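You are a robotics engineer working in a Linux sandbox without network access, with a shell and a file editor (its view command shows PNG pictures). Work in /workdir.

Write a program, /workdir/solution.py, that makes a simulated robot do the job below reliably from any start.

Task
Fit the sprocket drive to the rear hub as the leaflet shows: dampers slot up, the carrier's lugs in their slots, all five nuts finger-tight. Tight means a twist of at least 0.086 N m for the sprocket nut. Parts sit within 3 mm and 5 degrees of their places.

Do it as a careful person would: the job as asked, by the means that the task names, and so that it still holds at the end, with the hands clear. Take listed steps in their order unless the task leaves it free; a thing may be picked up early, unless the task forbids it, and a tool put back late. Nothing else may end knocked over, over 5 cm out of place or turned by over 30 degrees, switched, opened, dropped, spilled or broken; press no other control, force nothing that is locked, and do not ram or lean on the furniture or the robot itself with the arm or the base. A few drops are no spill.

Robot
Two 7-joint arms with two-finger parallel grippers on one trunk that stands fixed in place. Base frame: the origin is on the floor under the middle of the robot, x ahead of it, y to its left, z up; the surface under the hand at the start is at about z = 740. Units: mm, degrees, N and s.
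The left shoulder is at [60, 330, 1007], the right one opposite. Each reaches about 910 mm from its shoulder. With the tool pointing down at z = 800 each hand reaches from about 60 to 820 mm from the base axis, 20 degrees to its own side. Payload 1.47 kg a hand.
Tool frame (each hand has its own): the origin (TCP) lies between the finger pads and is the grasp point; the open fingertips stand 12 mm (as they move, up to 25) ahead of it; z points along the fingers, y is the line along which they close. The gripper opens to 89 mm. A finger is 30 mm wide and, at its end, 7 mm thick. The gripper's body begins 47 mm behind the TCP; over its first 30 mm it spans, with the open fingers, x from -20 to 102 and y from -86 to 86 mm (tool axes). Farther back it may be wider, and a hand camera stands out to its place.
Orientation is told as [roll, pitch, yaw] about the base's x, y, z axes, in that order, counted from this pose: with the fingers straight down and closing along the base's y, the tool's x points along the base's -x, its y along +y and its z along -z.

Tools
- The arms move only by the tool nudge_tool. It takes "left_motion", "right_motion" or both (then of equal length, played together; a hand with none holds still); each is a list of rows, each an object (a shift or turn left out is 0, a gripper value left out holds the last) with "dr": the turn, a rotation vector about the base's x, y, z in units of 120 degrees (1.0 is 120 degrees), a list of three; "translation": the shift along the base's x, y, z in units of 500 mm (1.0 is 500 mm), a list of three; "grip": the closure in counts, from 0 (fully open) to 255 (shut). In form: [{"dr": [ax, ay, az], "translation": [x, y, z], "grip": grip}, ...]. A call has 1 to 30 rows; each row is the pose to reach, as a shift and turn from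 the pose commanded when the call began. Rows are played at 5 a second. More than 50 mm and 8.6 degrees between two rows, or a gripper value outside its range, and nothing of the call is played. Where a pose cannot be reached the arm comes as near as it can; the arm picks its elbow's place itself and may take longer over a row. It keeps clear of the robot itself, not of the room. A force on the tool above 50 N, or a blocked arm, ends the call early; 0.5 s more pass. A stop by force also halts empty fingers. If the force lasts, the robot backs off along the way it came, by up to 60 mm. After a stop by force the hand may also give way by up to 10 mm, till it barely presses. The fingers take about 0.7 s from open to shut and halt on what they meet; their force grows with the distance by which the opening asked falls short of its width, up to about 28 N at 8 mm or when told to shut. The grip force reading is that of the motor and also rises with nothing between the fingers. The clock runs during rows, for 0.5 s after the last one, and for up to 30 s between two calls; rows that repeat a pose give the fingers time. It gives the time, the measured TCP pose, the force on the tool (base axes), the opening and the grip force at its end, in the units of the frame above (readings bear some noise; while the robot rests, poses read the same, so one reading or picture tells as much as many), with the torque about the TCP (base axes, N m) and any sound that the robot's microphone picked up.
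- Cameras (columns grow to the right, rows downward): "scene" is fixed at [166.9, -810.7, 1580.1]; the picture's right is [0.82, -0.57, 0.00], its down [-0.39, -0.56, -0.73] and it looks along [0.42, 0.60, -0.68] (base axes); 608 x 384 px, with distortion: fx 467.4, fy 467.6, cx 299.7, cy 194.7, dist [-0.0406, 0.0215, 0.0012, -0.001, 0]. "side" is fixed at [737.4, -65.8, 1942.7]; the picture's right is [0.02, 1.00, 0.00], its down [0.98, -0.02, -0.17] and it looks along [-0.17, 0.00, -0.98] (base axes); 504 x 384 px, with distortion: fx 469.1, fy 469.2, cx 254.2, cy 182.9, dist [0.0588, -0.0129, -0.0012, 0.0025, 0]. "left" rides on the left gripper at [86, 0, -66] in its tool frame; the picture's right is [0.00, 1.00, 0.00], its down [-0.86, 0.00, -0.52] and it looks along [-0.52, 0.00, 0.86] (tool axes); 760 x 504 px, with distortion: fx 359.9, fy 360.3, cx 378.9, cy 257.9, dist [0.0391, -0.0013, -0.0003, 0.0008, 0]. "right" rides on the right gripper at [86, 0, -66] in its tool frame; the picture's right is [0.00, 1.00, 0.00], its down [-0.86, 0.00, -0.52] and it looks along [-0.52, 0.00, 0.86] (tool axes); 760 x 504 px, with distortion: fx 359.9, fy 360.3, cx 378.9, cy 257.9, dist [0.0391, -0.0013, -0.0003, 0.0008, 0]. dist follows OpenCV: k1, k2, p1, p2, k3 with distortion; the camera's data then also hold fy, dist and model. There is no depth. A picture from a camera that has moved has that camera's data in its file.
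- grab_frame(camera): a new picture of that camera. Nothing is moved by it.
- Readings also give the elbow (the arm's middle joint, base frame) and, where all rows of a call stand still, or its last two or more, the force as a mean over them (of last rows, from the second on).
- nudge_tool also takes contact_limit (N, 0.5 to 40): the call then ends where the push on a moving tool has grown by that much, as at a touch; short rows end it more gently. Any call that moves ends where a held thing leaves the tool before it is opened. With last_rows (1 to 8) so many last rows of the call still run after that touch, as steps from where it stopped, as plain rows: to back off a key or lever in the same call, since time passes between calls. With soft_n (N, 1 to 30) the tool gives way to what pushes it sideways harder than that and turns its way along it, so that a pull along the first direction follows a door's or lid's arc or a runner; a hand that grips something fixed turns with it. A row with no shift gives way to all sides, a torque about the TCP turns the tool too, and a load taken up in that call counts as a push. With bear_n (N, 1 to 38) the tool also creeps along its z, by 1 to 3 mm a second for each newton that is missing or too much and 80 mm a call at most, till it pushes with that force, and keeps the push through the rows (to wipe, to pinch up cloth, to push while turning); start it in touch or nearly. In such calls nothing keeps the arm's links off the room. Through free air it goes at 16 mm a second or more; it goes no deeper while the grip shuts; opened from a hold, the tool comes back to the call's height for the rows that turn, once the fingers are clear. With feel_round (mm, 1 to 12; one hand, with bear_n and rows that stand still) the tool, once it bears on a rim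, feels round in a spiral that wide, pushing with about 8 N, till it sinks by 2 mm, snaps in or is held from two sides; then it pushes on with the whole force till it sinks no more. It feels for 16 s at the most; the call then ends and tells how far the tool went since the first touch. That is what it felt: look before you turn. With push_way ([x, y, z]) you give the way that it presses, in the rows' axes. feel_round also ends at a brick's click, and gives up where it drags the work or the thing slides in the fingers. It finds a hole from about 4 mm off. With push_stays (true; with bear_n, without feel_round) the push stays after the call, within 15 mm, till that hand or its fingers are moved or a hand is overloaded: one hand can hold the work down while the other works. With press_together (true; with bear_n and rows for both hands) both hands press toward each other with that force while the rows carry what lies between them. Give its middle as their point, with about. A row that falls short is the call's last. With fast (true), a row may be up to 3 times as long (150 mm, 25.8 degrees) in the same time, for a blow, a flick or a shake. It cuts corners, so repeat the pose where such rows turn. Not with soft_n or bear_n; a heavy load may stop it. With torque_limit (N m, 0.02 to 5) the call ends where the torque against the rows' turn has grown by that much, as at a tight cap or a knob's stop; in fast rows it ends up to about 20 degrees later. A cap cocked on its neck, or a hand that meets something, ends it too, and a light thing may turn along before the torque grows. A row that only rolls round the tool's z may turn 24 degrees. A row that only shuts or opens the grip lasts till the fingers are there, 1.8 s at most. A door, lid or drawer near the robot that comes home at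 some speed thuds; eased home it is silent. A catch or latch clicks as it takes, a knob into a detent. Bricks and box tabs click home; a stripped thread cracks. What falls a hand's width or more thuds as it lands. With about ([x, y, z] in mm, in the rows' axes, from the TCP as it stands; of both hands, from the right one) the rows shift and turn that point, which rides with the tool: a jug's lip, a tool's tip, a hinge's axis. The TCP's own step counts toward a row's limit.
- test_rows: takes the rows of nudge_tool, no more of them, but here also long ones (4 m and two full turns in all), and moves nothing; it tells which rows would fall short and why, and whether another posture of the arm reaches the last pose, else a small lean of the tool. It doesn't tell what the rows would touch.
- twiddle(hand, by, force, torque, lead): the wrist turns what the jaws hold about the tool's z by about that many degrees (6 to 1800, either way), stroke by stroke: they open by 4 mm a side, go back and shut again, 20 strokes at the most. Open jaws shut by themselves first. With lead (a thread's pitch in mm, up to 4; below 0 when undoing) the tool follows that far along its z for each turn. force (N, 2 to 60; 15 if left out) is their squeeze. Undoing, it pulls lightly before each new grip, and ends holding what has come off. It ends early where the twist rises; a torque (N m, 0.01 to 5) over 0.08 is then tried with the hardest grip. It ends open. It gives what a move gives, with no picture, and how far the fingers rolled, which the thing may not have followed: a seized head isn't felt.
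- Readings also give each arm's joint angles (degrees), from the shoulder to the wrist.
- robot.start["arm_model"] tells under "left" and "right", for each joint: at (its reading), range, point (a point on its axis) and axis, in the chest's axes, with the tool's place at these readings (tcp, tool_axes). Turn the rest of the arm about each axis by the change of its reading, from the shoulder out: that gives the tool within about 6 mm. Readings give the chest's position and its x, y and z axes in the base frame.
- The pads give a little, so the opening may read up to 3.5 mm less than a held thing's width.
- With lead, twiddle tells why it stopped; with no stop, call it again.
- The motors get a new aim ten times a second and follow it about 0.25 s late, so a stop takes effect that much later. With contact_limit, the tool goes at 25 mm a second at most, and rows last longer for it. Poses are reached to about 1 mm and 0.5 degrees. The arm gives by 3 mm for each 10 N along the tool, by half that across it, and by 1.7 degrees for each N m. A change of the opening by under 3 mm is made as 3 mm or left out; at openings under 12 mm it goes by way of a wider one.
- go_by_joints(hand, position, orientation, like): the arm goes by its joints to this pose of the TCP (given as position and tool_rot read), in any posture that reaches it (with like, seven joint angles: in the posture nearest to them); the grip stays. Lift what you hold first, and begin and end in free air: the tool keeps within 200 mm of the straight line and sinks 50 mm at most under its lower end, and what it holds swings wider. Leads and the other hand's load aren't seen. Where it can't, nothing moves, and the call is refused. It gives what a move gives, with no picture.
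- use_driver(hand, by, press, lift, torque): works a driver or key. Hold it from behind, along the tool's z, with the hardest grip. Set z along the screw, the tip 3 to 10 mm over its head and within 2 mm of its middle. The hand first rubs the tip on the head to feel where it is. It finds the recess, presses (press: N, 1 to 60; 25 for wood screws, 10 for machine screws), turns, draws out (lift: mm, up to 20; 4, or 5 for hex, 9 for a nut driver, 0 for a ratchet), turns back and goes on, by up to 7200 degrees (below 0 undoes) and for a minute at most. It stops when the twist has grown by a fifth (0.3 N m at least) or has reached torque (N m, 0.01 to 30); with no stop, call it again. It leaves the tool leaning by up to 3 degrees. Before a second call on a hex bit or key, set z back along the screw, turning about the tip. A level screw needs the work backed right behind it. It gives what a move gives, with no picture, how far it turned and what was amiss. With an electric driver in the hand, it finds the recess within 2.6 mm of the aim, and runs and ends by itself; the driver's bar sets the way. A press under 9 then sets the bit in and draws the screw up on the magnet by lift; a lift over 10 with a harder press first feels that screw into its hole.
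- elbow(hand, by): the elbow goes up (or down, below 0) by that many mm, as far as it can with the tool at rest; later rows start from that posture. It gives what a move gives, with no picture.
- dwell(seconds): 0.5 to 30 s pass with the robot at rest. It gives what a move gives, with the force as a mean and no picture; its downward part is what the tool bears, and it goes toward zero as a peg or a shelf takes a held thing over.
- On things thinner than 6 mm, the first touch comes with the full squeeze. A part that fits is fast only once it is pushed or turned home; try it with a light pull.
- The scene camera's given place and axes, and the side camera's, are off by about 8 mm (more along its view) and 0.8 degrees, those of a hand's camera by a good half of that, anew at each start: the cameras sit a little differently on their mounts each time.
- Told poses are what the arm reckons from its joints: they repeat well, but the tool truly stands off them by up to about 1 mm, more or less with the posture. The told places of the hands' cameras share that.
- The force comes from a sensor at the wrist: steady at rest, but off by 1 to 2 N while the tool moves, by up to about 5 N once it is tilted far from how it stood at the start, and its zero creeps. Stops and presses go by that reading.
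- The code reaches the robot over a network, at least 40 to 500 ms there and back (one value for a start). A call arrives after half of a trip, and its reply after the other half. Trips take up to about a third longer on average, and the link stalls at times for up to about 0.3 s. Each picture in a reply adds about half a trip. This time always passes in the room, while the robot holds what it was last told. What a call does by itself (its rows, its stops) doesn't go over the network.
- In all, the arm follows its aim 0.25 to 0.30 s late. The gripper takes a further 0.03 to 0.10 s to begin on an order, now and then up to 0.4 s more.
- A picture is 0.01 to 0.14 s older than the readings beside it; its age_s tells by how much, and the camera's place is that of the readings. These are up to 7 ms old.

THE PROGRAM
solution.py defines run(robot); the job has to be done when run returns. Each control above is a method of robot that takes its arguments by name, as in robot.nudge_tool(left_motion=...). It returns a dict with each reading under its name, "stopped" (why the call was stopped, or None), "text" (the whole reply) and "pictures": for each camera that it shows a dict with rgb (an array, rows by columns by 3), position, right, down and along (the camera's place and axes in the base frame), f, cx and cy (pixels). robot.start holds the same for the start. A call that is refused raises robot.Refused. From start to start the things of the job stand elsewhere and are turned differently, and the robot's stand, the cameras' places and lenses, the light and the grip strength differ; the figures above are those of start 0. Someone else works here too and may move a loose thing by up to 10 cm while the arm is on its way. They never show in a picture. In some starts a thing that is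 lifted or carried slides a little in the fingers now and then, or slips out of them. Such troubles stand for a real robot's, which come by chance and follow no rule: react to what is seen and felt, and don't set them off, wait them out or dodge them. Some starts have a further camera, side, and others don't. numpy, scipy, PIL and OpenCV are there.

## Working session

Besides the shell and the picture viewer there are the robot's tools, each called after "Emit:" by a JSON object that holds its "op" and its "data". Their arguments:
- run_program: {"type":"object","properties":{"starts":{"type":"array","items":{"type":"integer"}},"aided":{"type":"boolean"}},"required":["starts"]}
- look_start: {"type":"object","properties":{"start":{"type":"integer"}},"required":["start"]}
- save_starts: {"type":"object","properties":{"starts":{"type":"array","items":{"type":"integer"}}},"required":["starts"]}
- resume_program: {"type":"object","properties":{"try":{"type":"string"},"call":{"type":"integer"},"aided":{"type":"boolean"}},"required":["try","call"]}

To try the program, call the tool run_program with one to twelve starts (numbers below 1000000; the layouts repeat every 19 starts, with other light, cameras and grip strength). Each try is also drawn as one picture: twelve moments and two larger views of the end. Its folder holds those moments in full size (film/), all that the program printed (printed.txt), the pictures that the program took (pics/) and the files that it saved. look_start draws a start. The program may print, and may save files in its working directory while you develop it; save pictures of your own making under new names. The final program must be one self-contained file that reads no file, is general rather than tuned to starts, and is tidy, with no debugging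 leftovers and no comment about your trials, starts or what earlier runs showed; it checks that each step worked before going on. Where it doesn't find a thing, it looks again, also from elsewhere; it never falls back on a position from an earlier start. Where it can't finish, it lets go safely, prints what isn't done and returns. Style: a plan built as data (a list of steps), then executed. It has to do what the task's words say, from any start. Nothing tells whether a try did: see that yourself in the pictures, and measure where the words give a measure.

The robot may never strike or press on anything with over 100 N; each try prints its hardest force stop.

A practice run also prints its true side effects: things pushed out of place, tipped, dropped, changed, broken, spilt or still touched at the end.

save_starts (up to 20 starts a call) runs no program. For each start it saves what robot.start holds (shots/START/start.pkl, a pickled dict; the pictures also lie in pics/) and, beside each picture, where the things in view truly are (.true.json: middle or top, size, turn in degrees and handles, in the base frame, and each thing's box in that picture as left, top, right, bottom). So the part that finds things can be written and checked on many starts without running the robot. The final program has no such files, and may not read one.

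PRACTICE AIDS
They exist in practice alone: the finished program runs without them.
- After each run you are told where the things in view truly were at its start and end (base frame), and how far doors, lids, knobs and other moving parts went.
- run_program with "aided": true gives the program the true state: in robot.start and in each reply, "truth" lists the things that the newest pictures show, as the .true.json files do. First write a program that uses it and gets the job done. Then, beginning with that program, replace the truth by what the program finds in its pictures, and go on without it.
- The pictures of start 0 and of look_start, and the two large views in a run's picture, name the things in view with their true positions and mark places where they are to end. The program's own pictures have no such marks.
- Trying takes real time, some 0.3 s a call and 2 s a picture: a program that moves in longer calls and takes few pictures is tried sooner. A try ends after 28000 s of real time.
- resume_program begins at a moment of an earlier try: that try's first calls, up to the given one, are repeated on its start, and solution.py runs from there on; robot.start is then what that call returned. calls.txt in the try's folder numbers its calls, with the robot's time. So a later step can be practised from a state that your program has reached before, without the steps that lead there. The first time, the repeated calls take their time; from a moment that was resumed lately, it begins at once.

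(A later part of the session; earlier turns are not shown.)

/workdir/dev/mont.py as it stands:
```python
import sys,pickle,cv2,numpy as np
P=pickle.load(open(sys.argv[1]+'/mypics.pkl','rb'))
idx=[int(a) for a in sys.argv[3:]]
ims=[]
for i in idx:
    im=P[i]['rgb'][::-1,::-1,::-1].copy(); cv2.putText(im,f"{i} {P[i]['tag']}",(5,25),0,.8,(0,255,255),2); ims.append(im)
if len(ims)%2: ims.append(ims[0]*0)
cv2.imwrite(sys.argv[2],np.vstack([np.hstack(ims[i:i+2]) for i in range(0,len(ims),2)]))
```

View /workdir/v/a.png

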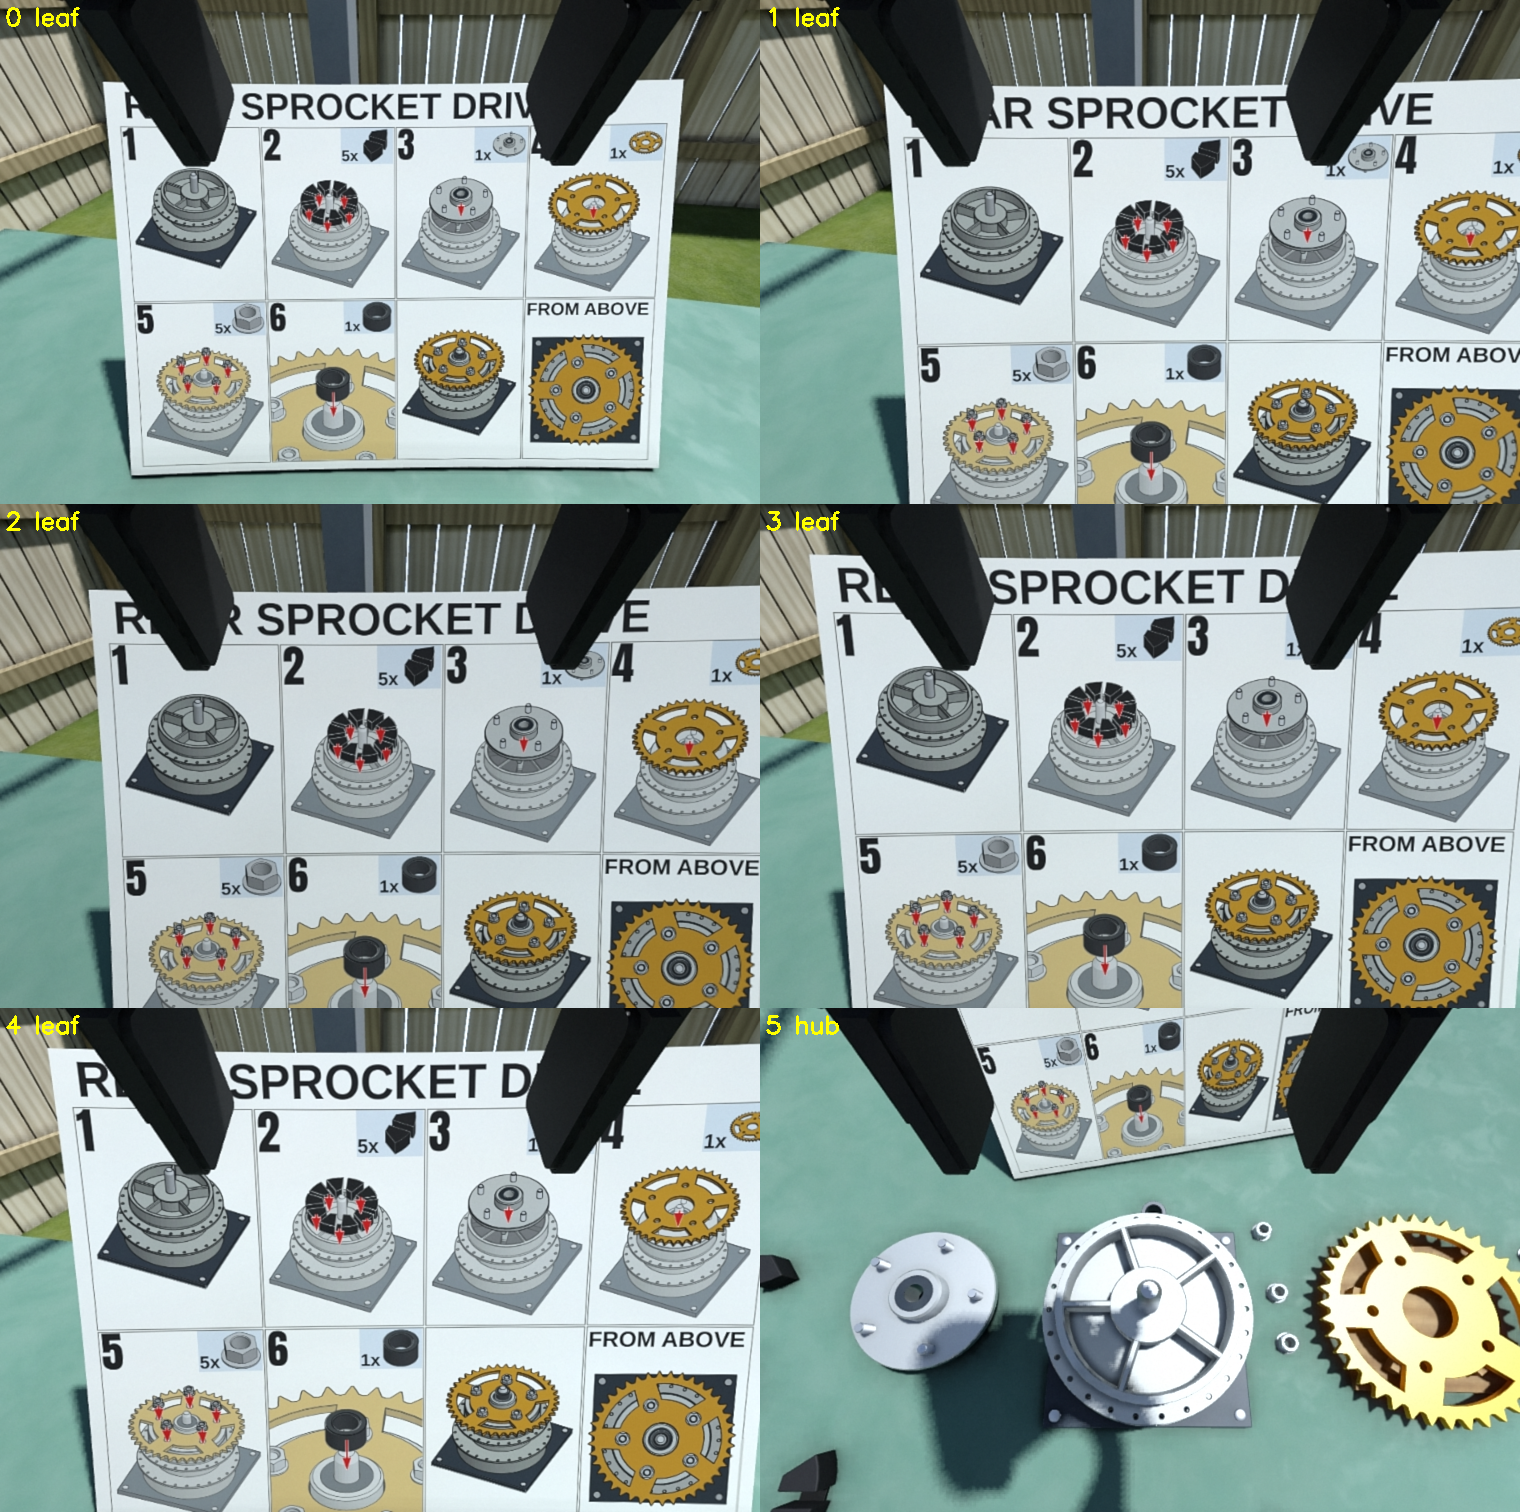

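View /workdir/v/b.png

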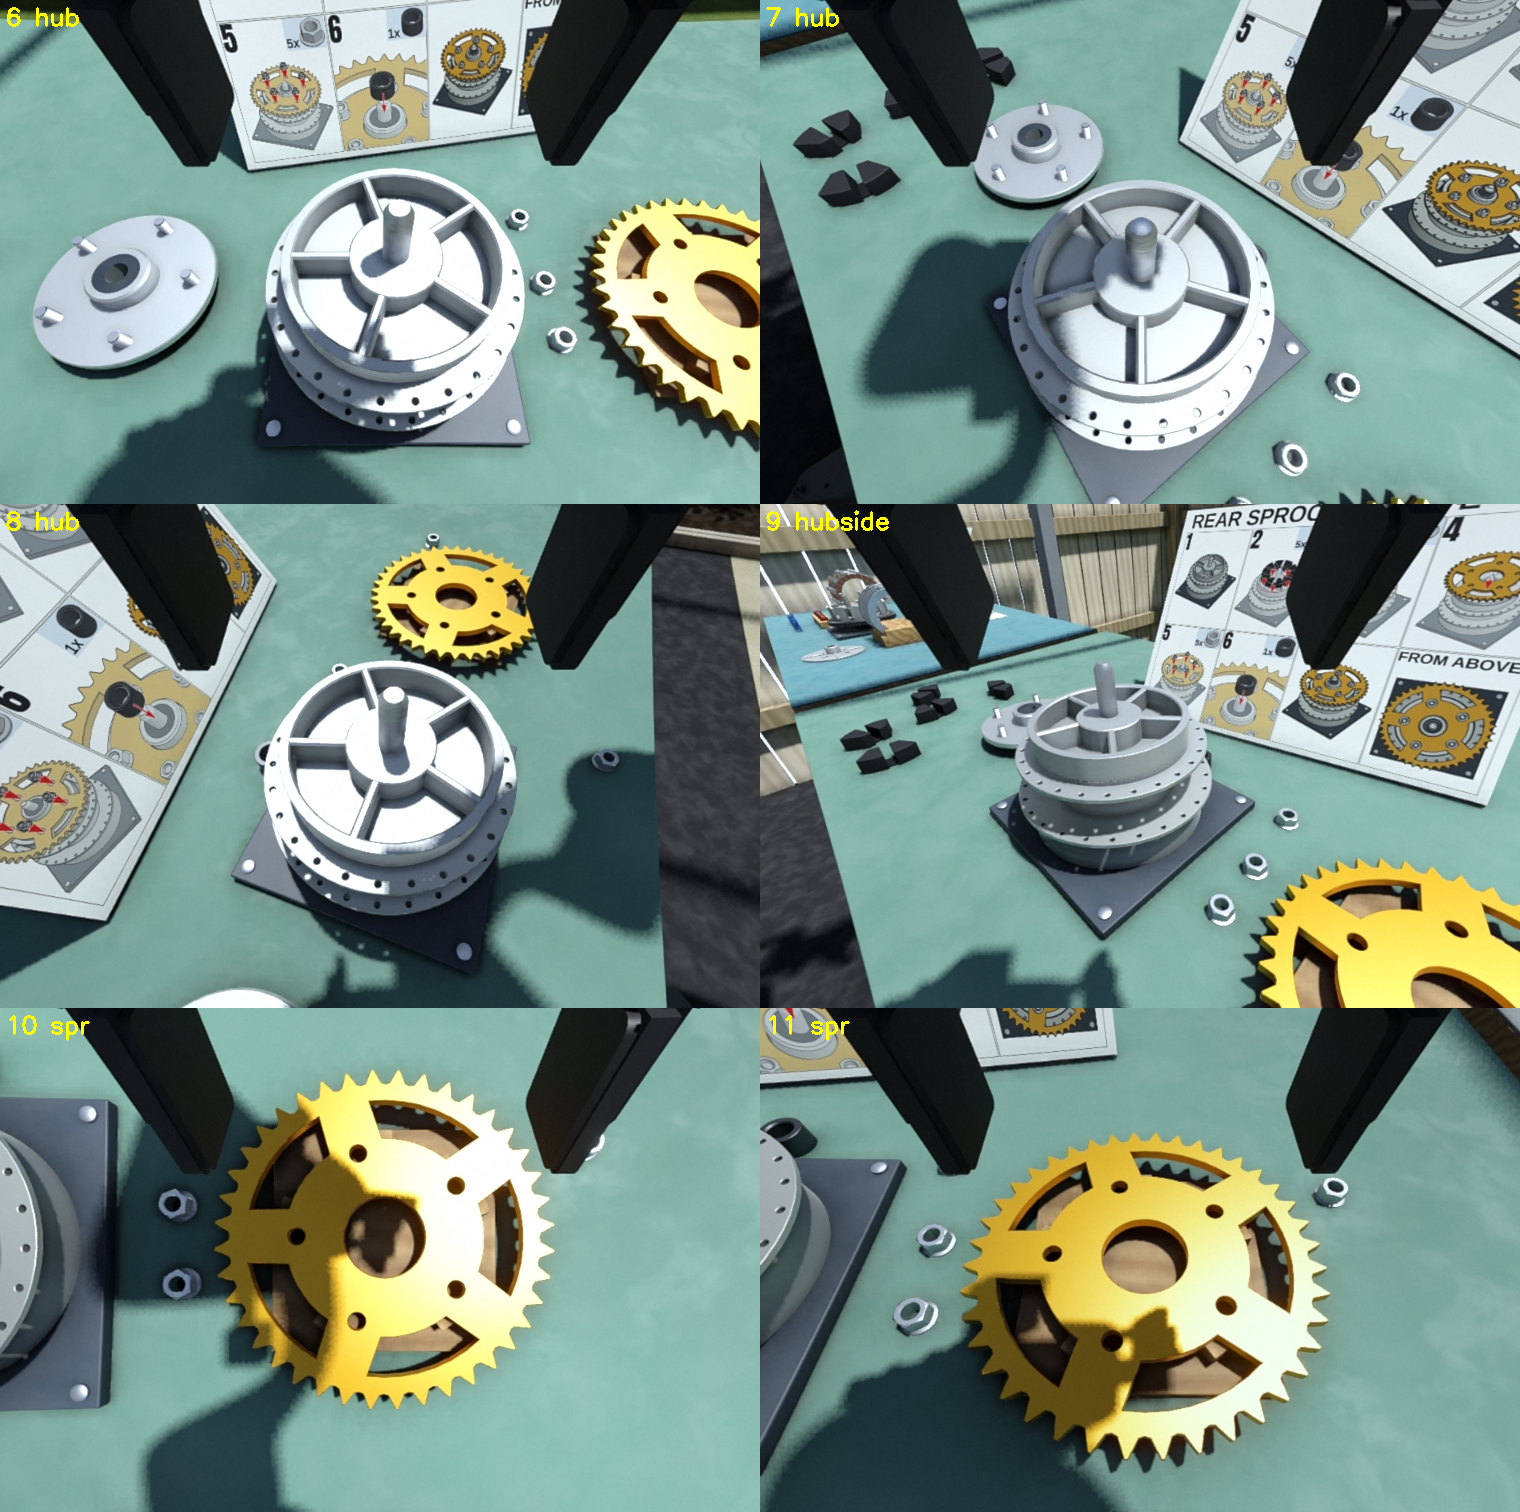

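```bash
cd /workdir; cat > dev/crop.py <<'E'
import sys,pickle,cv2,numpy as np
# crop.py run out half scale cols i[:u,v] ...   (picture turned 180)
P=pickle.load(open(sys.argv[1]+'/mypics.pkl','rb'))
half=int(sys.argv[3]); sc=float(sys.argv[4]); cols=int(sys.argv[5])
ims=[]
for a in sys.argv[6:]:
    i=int(a.split(':')[0]); u,v=(380,246) if ':' not in a else map(int,a.split(':')[1].split(','))
    im=np.pad(P[i]['rgb'][::-1,::-1,::-1],((half,half),(half,half),(0,0)))[v:v+2*half,u:u+2*half]
    im=cv2.resize(im,None,fx=sc,fy=sc,interpolation=cv2.INTER_CUBIC)
    im=((im/255.)**0.7*255).astype(np.uint8)
    cv2.putText(im,f"{i} {P[i]['tag']}",(5,25),0,.8,(0,255,255),2); ims.append(im)
while len(ims)%cols: ims.append(ims[0]*0)
cv2.imwrite(sys.argv[2],np.vstack([np.hstack(ims[i:i+cols]) for i in range(0,len(ims),cols)]))
E
python3 dev/crop.py runs/002_start0 v/a.png 150 1.7 3 12 14 15 16 17 18 19 21 13
```

```text
(no output)
```

View /workdir/v/a.png

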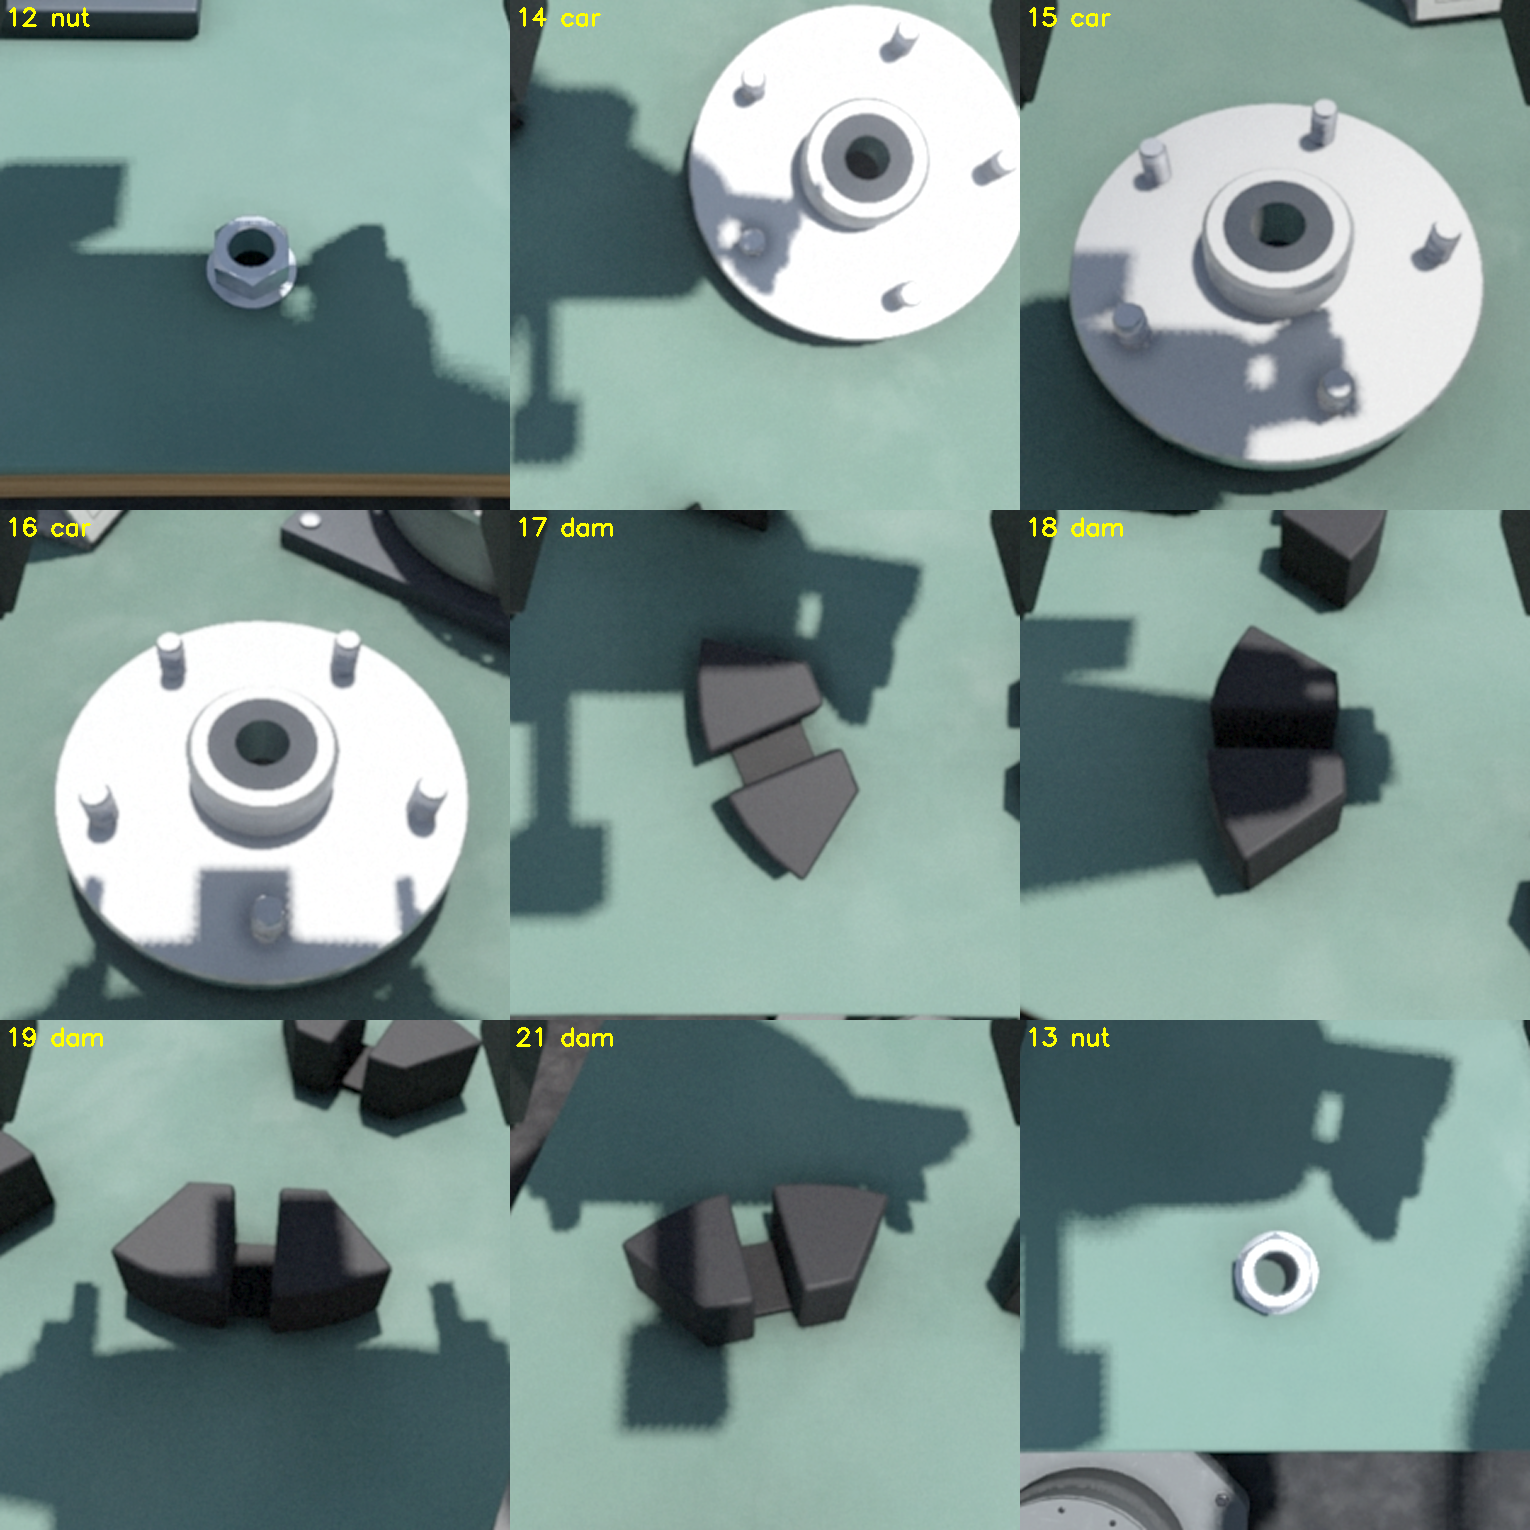

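View /workdir/runs/002_start0/film.png

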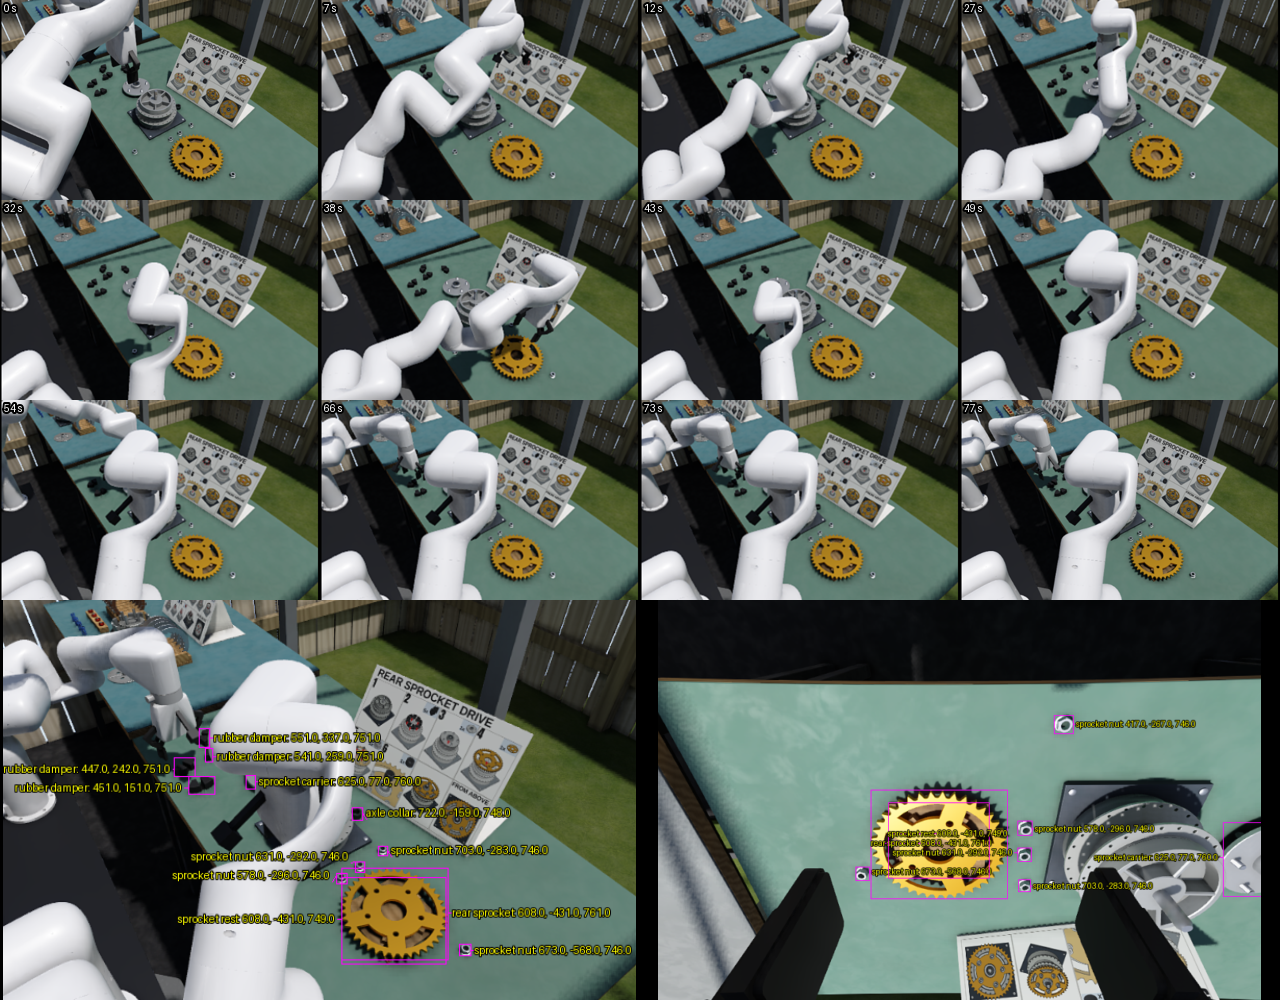

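```bash
cd /workdir
cat > dev/cam0.py <<'E'
import numpy as np, cv2, pickle
from scipy.spatial.transform import Rotation as Rot
class Cam:
    def __init__(s,p,m=np.zeros(6),df=0):
        A=np.array([p['right'],p['down'],p['along']],float); u,_,vt=np.linalg.svd(A); A=u@vt
        s.o=np.array(p['position'],float)+m[:3]@A; s.A=Rot.from_rotvec(m[3:6],degrees=True).as_matrix().T@A
        s.K=np.array([[p['f']+df,0,p['cx']],[0,p['fy']+df,p['cy']],[0,0,1]]); s.d=np.array(p['dist'],float); s.rgb=p['rgb']
    def proj(s,P):
        c=(np.asarray(P,float)-s.o)@s.A.T; x=c[...,0]/c[...,2]; y=c[...,1]/c[...,2]; r=x*x+y*y; k1,k2,p1,p2,k3=s.d
        g=1+r*(k1+r*(k2+r*k3))
        return np.stack([s.K[0,0]*(x*g+2*p1*x*y+p2*(r+2*x*x))+s.K[0,2],s.K[1,1]*(y*g+p1*(r+2*y*y)+2*p2*x*y)+s.K[1,2]],-1)
    def ray(s,uv):
        n=cv2.undistortPoints(np.array(uv,float).reshape(-1,1,2),s.K,s.d)[:,0]
        d=np.c_[n,np.ones(len(n))]@s.A; return d/np.linalg.norm(d,axis=1)[:,None]
    def top(s,c,z,half,res):
        g=np.arange(-half,half,res)+res/2; X,Y=np.meshgrid(c[0]-g,c[1]-g,indexing='ij')
        uv=s.proj(np.stack([X,Y,X*0+z],-1)).astype(np.float32)
        return cv2.remap(s.rgb,uv[...,0],uv[...,1],cv2.INTER_CUBIC)
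def tri(cs,uvs):
    A=np.zeros((3,3));b=np.zeros(3)
    for c,uv in zip(cs,uvs):
        d=c.ray([759-uv[0],503-uv[1]])[0]; M=np.eye(3)-np.outer(d,d); A+=M;b+=M@c.o
    return np.linalg.solve(A,b)
E
cd dev; python3 -c "
from cam0 import *
P=pickle.load(open('../runs/002_start0/mypics.pkl','rb')); C=[Cam(p) for p in P]
print('axle',tri(C[6:10],[(398,208),(380,225),(393,190),(342,159)]))
print('bolt',tri([C[6],C[7],C[9]],[(514,426),(352,503),(345,409)]))
ims=[np.hstack([C[i].top((603,-148),z,100,.5) for i in (5,6,7,8)]) for z in (840,855)]
cv2.imwrite('../v/a.png',np.vstack(ims)[:,:,::-1])
"
```

```text
axle [ 599.7035345  -149.68365866  903.83393818]
bolt [ 509.84077968 -240.96177349  750.25302889]
```

View /workdir/v/a.png

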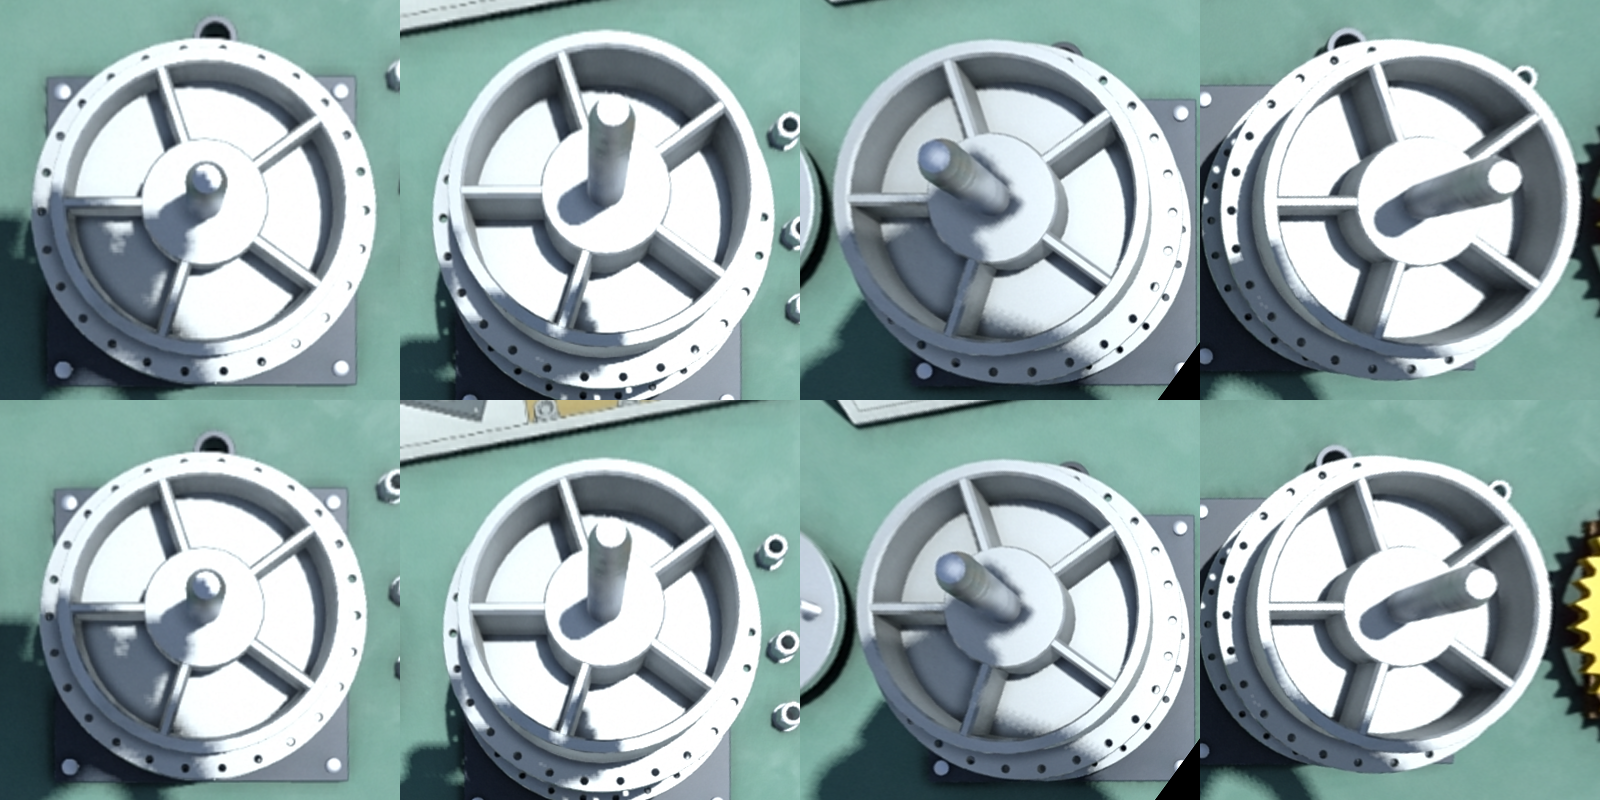

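```bash
cd /workdir/dev; python3 -c "
from cam0 import *
px={0:(221,201),3:(1754-1512,155),4:(291,531-384),5:(777-504,527-384),6:(1328-1008,536-384),8:(308,936-768),9:(776-504,955-768),10:(296,180),11:(778-504,165),13:(1791-1512,154),14:(274,551-384),16:(1267-1008,594-384),17:(1780-1512,525-384),18:(260,964-768),2:(1290-1008,154)}
for s,uv in px.items():
    c=Cam(pickle.load(open(f'../shots/{s}/start.pkl','rb'))['pictures']['side']); d=c.ray(uv)[0]; print(s,(c.o+d*(855-c.o[2])/d[2]).round())
"
cat > base1.py <<'E'
import numpy as np, cv2, pickle, math
from scipy.spatial.transform import Rotation as Rot
R0=np.diag([-1.,1.,-1.])
def rpy(r,p,y): return Rot.from_euler('xyz',[r,p,y],degrees=True).as_matrix()
class Bot:
    def __init__(s,robot):
        s.r=robot; s.last=robot.start; s.n=0; s.pics=[]
        s.aim={h:(s.pos(h),s.rot(h)) for h in('left','right')}
    def pos(s,h): return np.array(s.last[h+'_position'],float)
    def rot(s,h): return rpy(*s.last[h+'_tool_rot'])
    def call(s,name,**k):
        r=getattr(s.r,name)(**k)
        if 'left_position' in r or 'right_position' in r: s.last={**s.last,**r}
        return r
    def grip(s,h,g,n=1):
        r=s.call('nudge_tool',**{h+'_motion':[{'grip':g}]*n}); s.show(h,r,'grip %d'%g); return r
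    def dwell(s,h,t=.5):
        r=s.call('dwell',seconds=t); s.show(h,r,'dwell'); return r
    def move(s,h,p=None,R=None,grip=None,step=40,hold=0,**k):
        p0,Ra=s.aim[h]
        d=np.zeros(3) if p is None else np.array(p,float)-p0
        w=np.zeros(3) if R is None else Rot.from_matrix(R@Ra.T).as_rotvec(degrees=True)
        n=max(1,math.ceil(np.linalg.norm(d)/step),math.ceil(np.linalg.norm(w)/8))
        parts=math.ceil(n/(30-hold)); m=math.ceil(n/parts)
        for j in range(parts):
            rows=[{'translation':list(d/parts*(i+1)/m/500),'dr':list(w/parts*(i+1)/m/120)} for i in range(m)]
            rows+=[dict(rows[-1]) for _ in range(hold)]
            if grip is not None:
                for x in rows: x['grip']=grip
            r=s.call('nudge_tool',**{h+'_motion':rows},**k)
            if r['stopped']: break
        s.aim[h]=(p0+d,Ra if R is None else R)
        s.show(h,r,'move')
        if r['stopped'] or np.linalg.norm(s.pos(h)-s.aim[h][0])>4 or Rot.from_matrix(s.rot(h)@s.aim[h][1].T).magnitude()>.04:
            s.aim[h]=(s.pos(h),s.rot(h)); print('   resync',[ (a,b) for a,b in r.items() if not a.startswith(('left_','right_','chest','text','pic','truth'))])
        return r
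    def show(s,h,r,t=''):
        print(h[0],t,'t',r['time'],'p',r[h+'_position'],'e',np.round(s.pos(h)-s.aim[h][0],1),'rot',r[h+'_tool_rot'],'F',r[h+'_force'],'M',r[h+'_moment'],'o',r[h+'_opening'],r[h+'_finger_force'],'q',np.round(r[h+'_joint angles']).astype(int),r['stopped'] or '')
    def look(s,h,tag=''):
        r=s.r.grab_frame(camera=h); p=r['pictures'][h]
        p['tag']=tag; p['hand']=h; p['state']={k:v for k,v in s.last.items() if k not in('pictures','text','arm_model')}; p['truth']=r.get('truth')
        s.pics.append(p)
        return p
    def save(s): pickle.dump(s.pics,open('mypics.pkl','wb'))
E
cat > e2.py <<'E'
def run(robot):
    b=Bot(robot)
    try: go(b,robot)
    finally: b.save()
def go(b,robot):
    H=np.array([432,0.])
    r=robot.test_rows(left_motion=[{'translation':[.2,0,0]},{'translation':[1.2,0,0]}]); print(r)
    r=robot.test_rows(left_motion=[{'translation':[.1,0,0],'dr':[0,0,1]}]); print(r)
    r=robot.test_rows(left_motion=[{'translation':[.1,0,0],'dr':[0,0,-1]}]); print(r)
    b.move('left',[380,350,1100],rpy(0,0,60))
    for h,sg in(('right',-1),('left',1)):
        for i,y in enumerate((0,60,120,180,240,300)):
            b.move(h,[*H,(1000,950)[i%2]],rpy(0,0,sg*y)); b.dwell(h); b.look(h,'hub')
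        b.dwell(h,2)
        b.move(h,[400,sg*350,1050],rpy(0,0,sg*150))
        b.move(h,[400,sg*350,1050],rpy(0,0,sg*60))
    p=np.array([400,350,1050.])
    for d in ([.5,0,0],[.5,0,0],[.5,0,0],[-.5,0,0],[-.5,0,0],[0,.5,0],[0,.5,0],[0,-.5,0],[0,0,-1],[0,0,-1],[0,0,1]):
        p+=d; b.move('left',p)
    # right camera looks at left gripper
    b.move('right',[420,-150,1050],rpy(0,0,-170))
    b.move('right',[420,-150,1050],rpy(0,0,-270))
    b.move('right',[420,20,1020],rpy(0,0,90)@rpy(0,-45,0))
    b.move('left',[420,200,900],rpy(0,0,90))
    for g in (0,60,120,160,200,230,255):
        b.grip('left',g); b.look('right','g%d'%g); b.look('left','g%d'%g)
    b.grip('left',160)
    b.move('left',[420,200,900],rpy(0,0,180)); b.look('right','side')
    b.move('left',[420,350,850],rpy(0,0,180)); b.look('right','side')
    b.move('left',[420,350,850],rpy(0,0,90)); b.look('right','side')
    b.move('left',[300,450,800],rpy(0,0,90))
    for g in (255,200,160,100,0):
        b.grip('left',g)
        b.move('left',[300,450,775],rpy(0,0,90))
        r=b.move('left',[300,450,745],step=1.5,contact_limit=3); b.dwell('left')
        b.move('left',[300,450,780],rpy(0,0,90))
    print(r['text'])
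    b.move('left',[469,278,850],rpy(0,0,79)); b.look('left','car')
    b.grip('left',50)
    b.move('left',[469,278,790],step=5,contact_limit=4); b.look('left','car')
    b.grip('left',255); b.look('left','car')
    b.move('left',[469,278,850],step=10); b.dwell('left'); b.look('left','car')
    b.move('left',[420,220,1080],rpy(0,0,90));  b.look('right','under'); b.look('left','car')
    b.move('left',[420,220,1030],rpy(-30,0,0)@rpy(0,0,90));  b.look('right','under')
    b.move('left',[420,220,1030],rpy(-30,0,0)@rpy(0,0,130));  b.look('right','under')
    b.move('left',[420,200,1030],rpy(0,0,130));  b.look('right','under')
    b.move('left',[420,200,1030],rpy(0,0,180));  b.look('right','under'); b.look('left','car')
E
cat base1.py e2.py > ../solution.py
```

```text
0 [ 587. -140.  855.]
3 [597. -53. 855.]
4 [449.  -3. 855.]
5 [494. -51. 855.]
6 [451.  99. 855.]
8 [470. 201. 855.]
9 [441.   2. 855.]
10 [550.  54. 855.]
11 [490. 159. 855.]
13 [445.  54. 855.]
14 [493. 206. 855.]
16 [442.  48. 855.]
17 [448. 203. 855.]
18 [445. 101. 855.]
2 [490. 167. 855.]
```

Emit:
{"op": "run_program", "data": {"starts": [4], "aided": true}}

```text
start 4: the program ran to its end; ended at 159 s after 137 calls; force stops 0; side effects: hub carrier is still touched; picture: runs/003_start4/film.png
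truly, at the start (base frame, mm): rubber damper middle [330.0, 311.0, 751.0], turned -97.0 degrees; rubber damper middle [602.0, 445.0, 751.0], turned -159.0 degrees; rubber damper middle [319.0, 138.0, 751.0], turned -37.0 degrees; rubber damper middle [418.0, 429.0, 751.0], turned 135.0 degrees; rubber damper middle [405.0, 556.0, 751.0], turned 135.0 degrees; sprocket carrier middle [469.0, 278.0, 760.0], turned 79.0 degrees; rear sprocket middle [488.0, -213.0, 761.0], turned -86.0 degrees; axle collar middle [278.0, 23.0, 748.0], turned -149.0 degrees; sprocket nut middle [464.0, -374.0, 746.0], turned -154.0 degrees; sprocket nut middle [318.0, -153.0, 746.0], turned 7.0 degrees; sprocket nut middle [332.0, -349.0, 746.0], turned 78.0 degrees; sprocket nut middle [297.0, -413.0, 746.0], turned 131.0 degrees; sprocket nut middle [358.0, -404.0, 746.0], turned -90.0 degrees
truly, at the end (base frame, mm): rubber damper middle [330.0, 311.0, 751.0], turned -97.0 degrees; rubber damper middle [602.0, 445.0, 751.0], turned -159.0 degrees; rubber damper middle [319.0, 138.0, 751.0], turned -37.0 degrees; rubber damper middle [418.0, 429.0, 751.0], turned 135.0 degrees; rubber damper middle [405.0, 556.0, 751.0], turned 135.0 degrees; sprocket carrier middle [420.0, 199.0, 1001.0], turned 180.0 degrees; rear sprocket middle [488.0, -213.0, 761.0], turned -86.0 degrees; axle collar middle [278.0, 23.0, 748.0], turned -149.0 degrees; sprocket nut middle [464.0, -374.0, 746.0], turned -154.0 degrees; sprocket nut middle [318.0, -153.0, 746.0], turned 7.0 degrees; sprocket nut middle [332.0, -349.0, 746.0], turned 78.0 degrees; sprocket nut middle [297.0, -413.0, 746.0], turned 131.0 degrees; sprocket nut middle [358.0, -404.0, 746.0], turned -90.0 degrees; sprocket rest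 middle [488.0, -213.0, 749.0], turned -86.0 degrees; leaflet middle [745.0, 14.0, 873.0], turned -88.0 degrees
62.1, -84.9, 70.8, -62.5]
left_elbow: [-92.3, 566.0, 1105.1]
right_position: [419.9, 19.9, 1019.6]
right_tool_rot: [-0.1, -44.7, 89.9]
right_force: [-0.4, -0.2, 0.2]
right_moment: [0.03, -0.04, -0.04]
right_opening: 88.7
right_finger_force: 0.0
right_joint angles: [96.3, -21.7, -58.2, 133.3, 30.8, 34.1, 103.5]
right_elbow: [112.9, -407.0, 1289.9]
left joints allow a turn about the tool's z of: [110.0, -240.0]
chest position: [0.1, -0.1, 1006.9]
chest axes: [[1.0, 0.0, 0.0], [0.0, 1.0, 0.0], [0.0, 0.0, 1.0]]
stopped in row 18 (left hand): the force on the tool changed by as much as was asked; the commanded pose now lies on the row's line, as far along as the tool got
l move t 139.7 p [469.7, 277.9, 849.9] e [ 0.7 -0.1 -0.1] rot [0.2, 0.0, 79.0] F [0.7, 0.2, 0.1] M [-0.04, 0.11, 0.01] o 88.7 0.1 q [102 -61 -84 133 -64  75 -48] 
l grip 50 t 140.8 p [469.5, 278.1, 850.1] e [0.5 0.1 0.1] rot [0.0, 0.0, 79.0] F [0.4, 0.4, -0.2] M [-0.05, 0.08, 0.01] o 72.0 0.1 q [102 -61 -84 133 -64  75 -48] 
l move t 143.9 p [469.1, 278.6, 789.5] e [ 0.1  0.6 -0.5] rot [0.0, 0.0, 78.9] F [0.3, 0.3, 0.0] M [-0.04, 0.05, 0.01] o 72.0 0.0 q [105 -63 -94 134 -72  69 -46] 
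l grip 255 t 145.8 p [469.2, 278.0, 789.4] e [ 0.2  0.  -0.6] rot [0.1, 0.0, 78.9] F [-0.9, 1.9, 2.0] M [0.03, 0.33, -0.04] o 50.0 27.8 q [105 -63 -94 134 -72  69 -46] 
l move t 147.8 p [468.9, 278.5, 850.1] e [-0.1  0.5  0.1] rot [0.2, 0.0, 78.9] F [0.4, 0.2, -5.6] M [-0.04, 0.07, 0.01] o 50.0 27.7 q [102 -60 -84 133 -64  74 -48] 
l dwell t 148.9 p [469.0, 278.4, 849.9] e [ 0.   0.4 -0.1] rot [0.2, 0.0, 78.9] F [0.4, 0.3, -5.5] M [-0.05, 0.07, 0.01] o 50.0 27.3 q [102 -60 -84 133 -64  74 -48] 
l move t 151.2 p [419.7, 220.3, 1080.1] e [-0.3  0.3  0.1] rot [-0.4, 0.1, 90.0] F [0.4, 0.5, -5.3] M [-0.06, 0.05, 0.01] o 50.0 27.8 q [101 -50 -53 116 -38  97 -36] 
l move t 152.9 p [419.7, 220.3, 1029.5] e [-0.3  0.3 -0.5] rot [0.0, 30.0, 90.0] F [0.2, 0.1, -5.3] M [0.07, 0.04, -0.02] o 50.0 28.1 q [ 91 -75 -60 132 -39  78 -40] 
l move t 154.8 p [420.5, 220.5, 1029.7] e [ 0.5  0.5 -0.3] rot [20.4, 22.6, 134.4] F [0.3, 0.2, -5.5] M [0.06, 0.03, -0.01] o 50.0 28.0 q [ 85 -66 -60 133 -31  72  -7] 
l move t 156.6 p [420.3, 199.8, 1030.1] e [ 0.3 -0.2  0.1] rot [-0.1, 0.1, 130.2] F [0.1, 0.0, -5.5] M [0.0, 0.03, 0.0] o 50.0 28.2 q [ 94 -42 -56 123 -34  84   0] 
l move t 158.8 p [420.2, 199.8, 1029.9] e [ 0.2 -0.2 -0.1] rot [0.0, 0.0, 179.7] F [0.4, 0.2, -5.5] M [-0.04, 0.06, 0.02] o 50.0 28.0 q [ 84 -33 -51 124 -25  79  42]
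```

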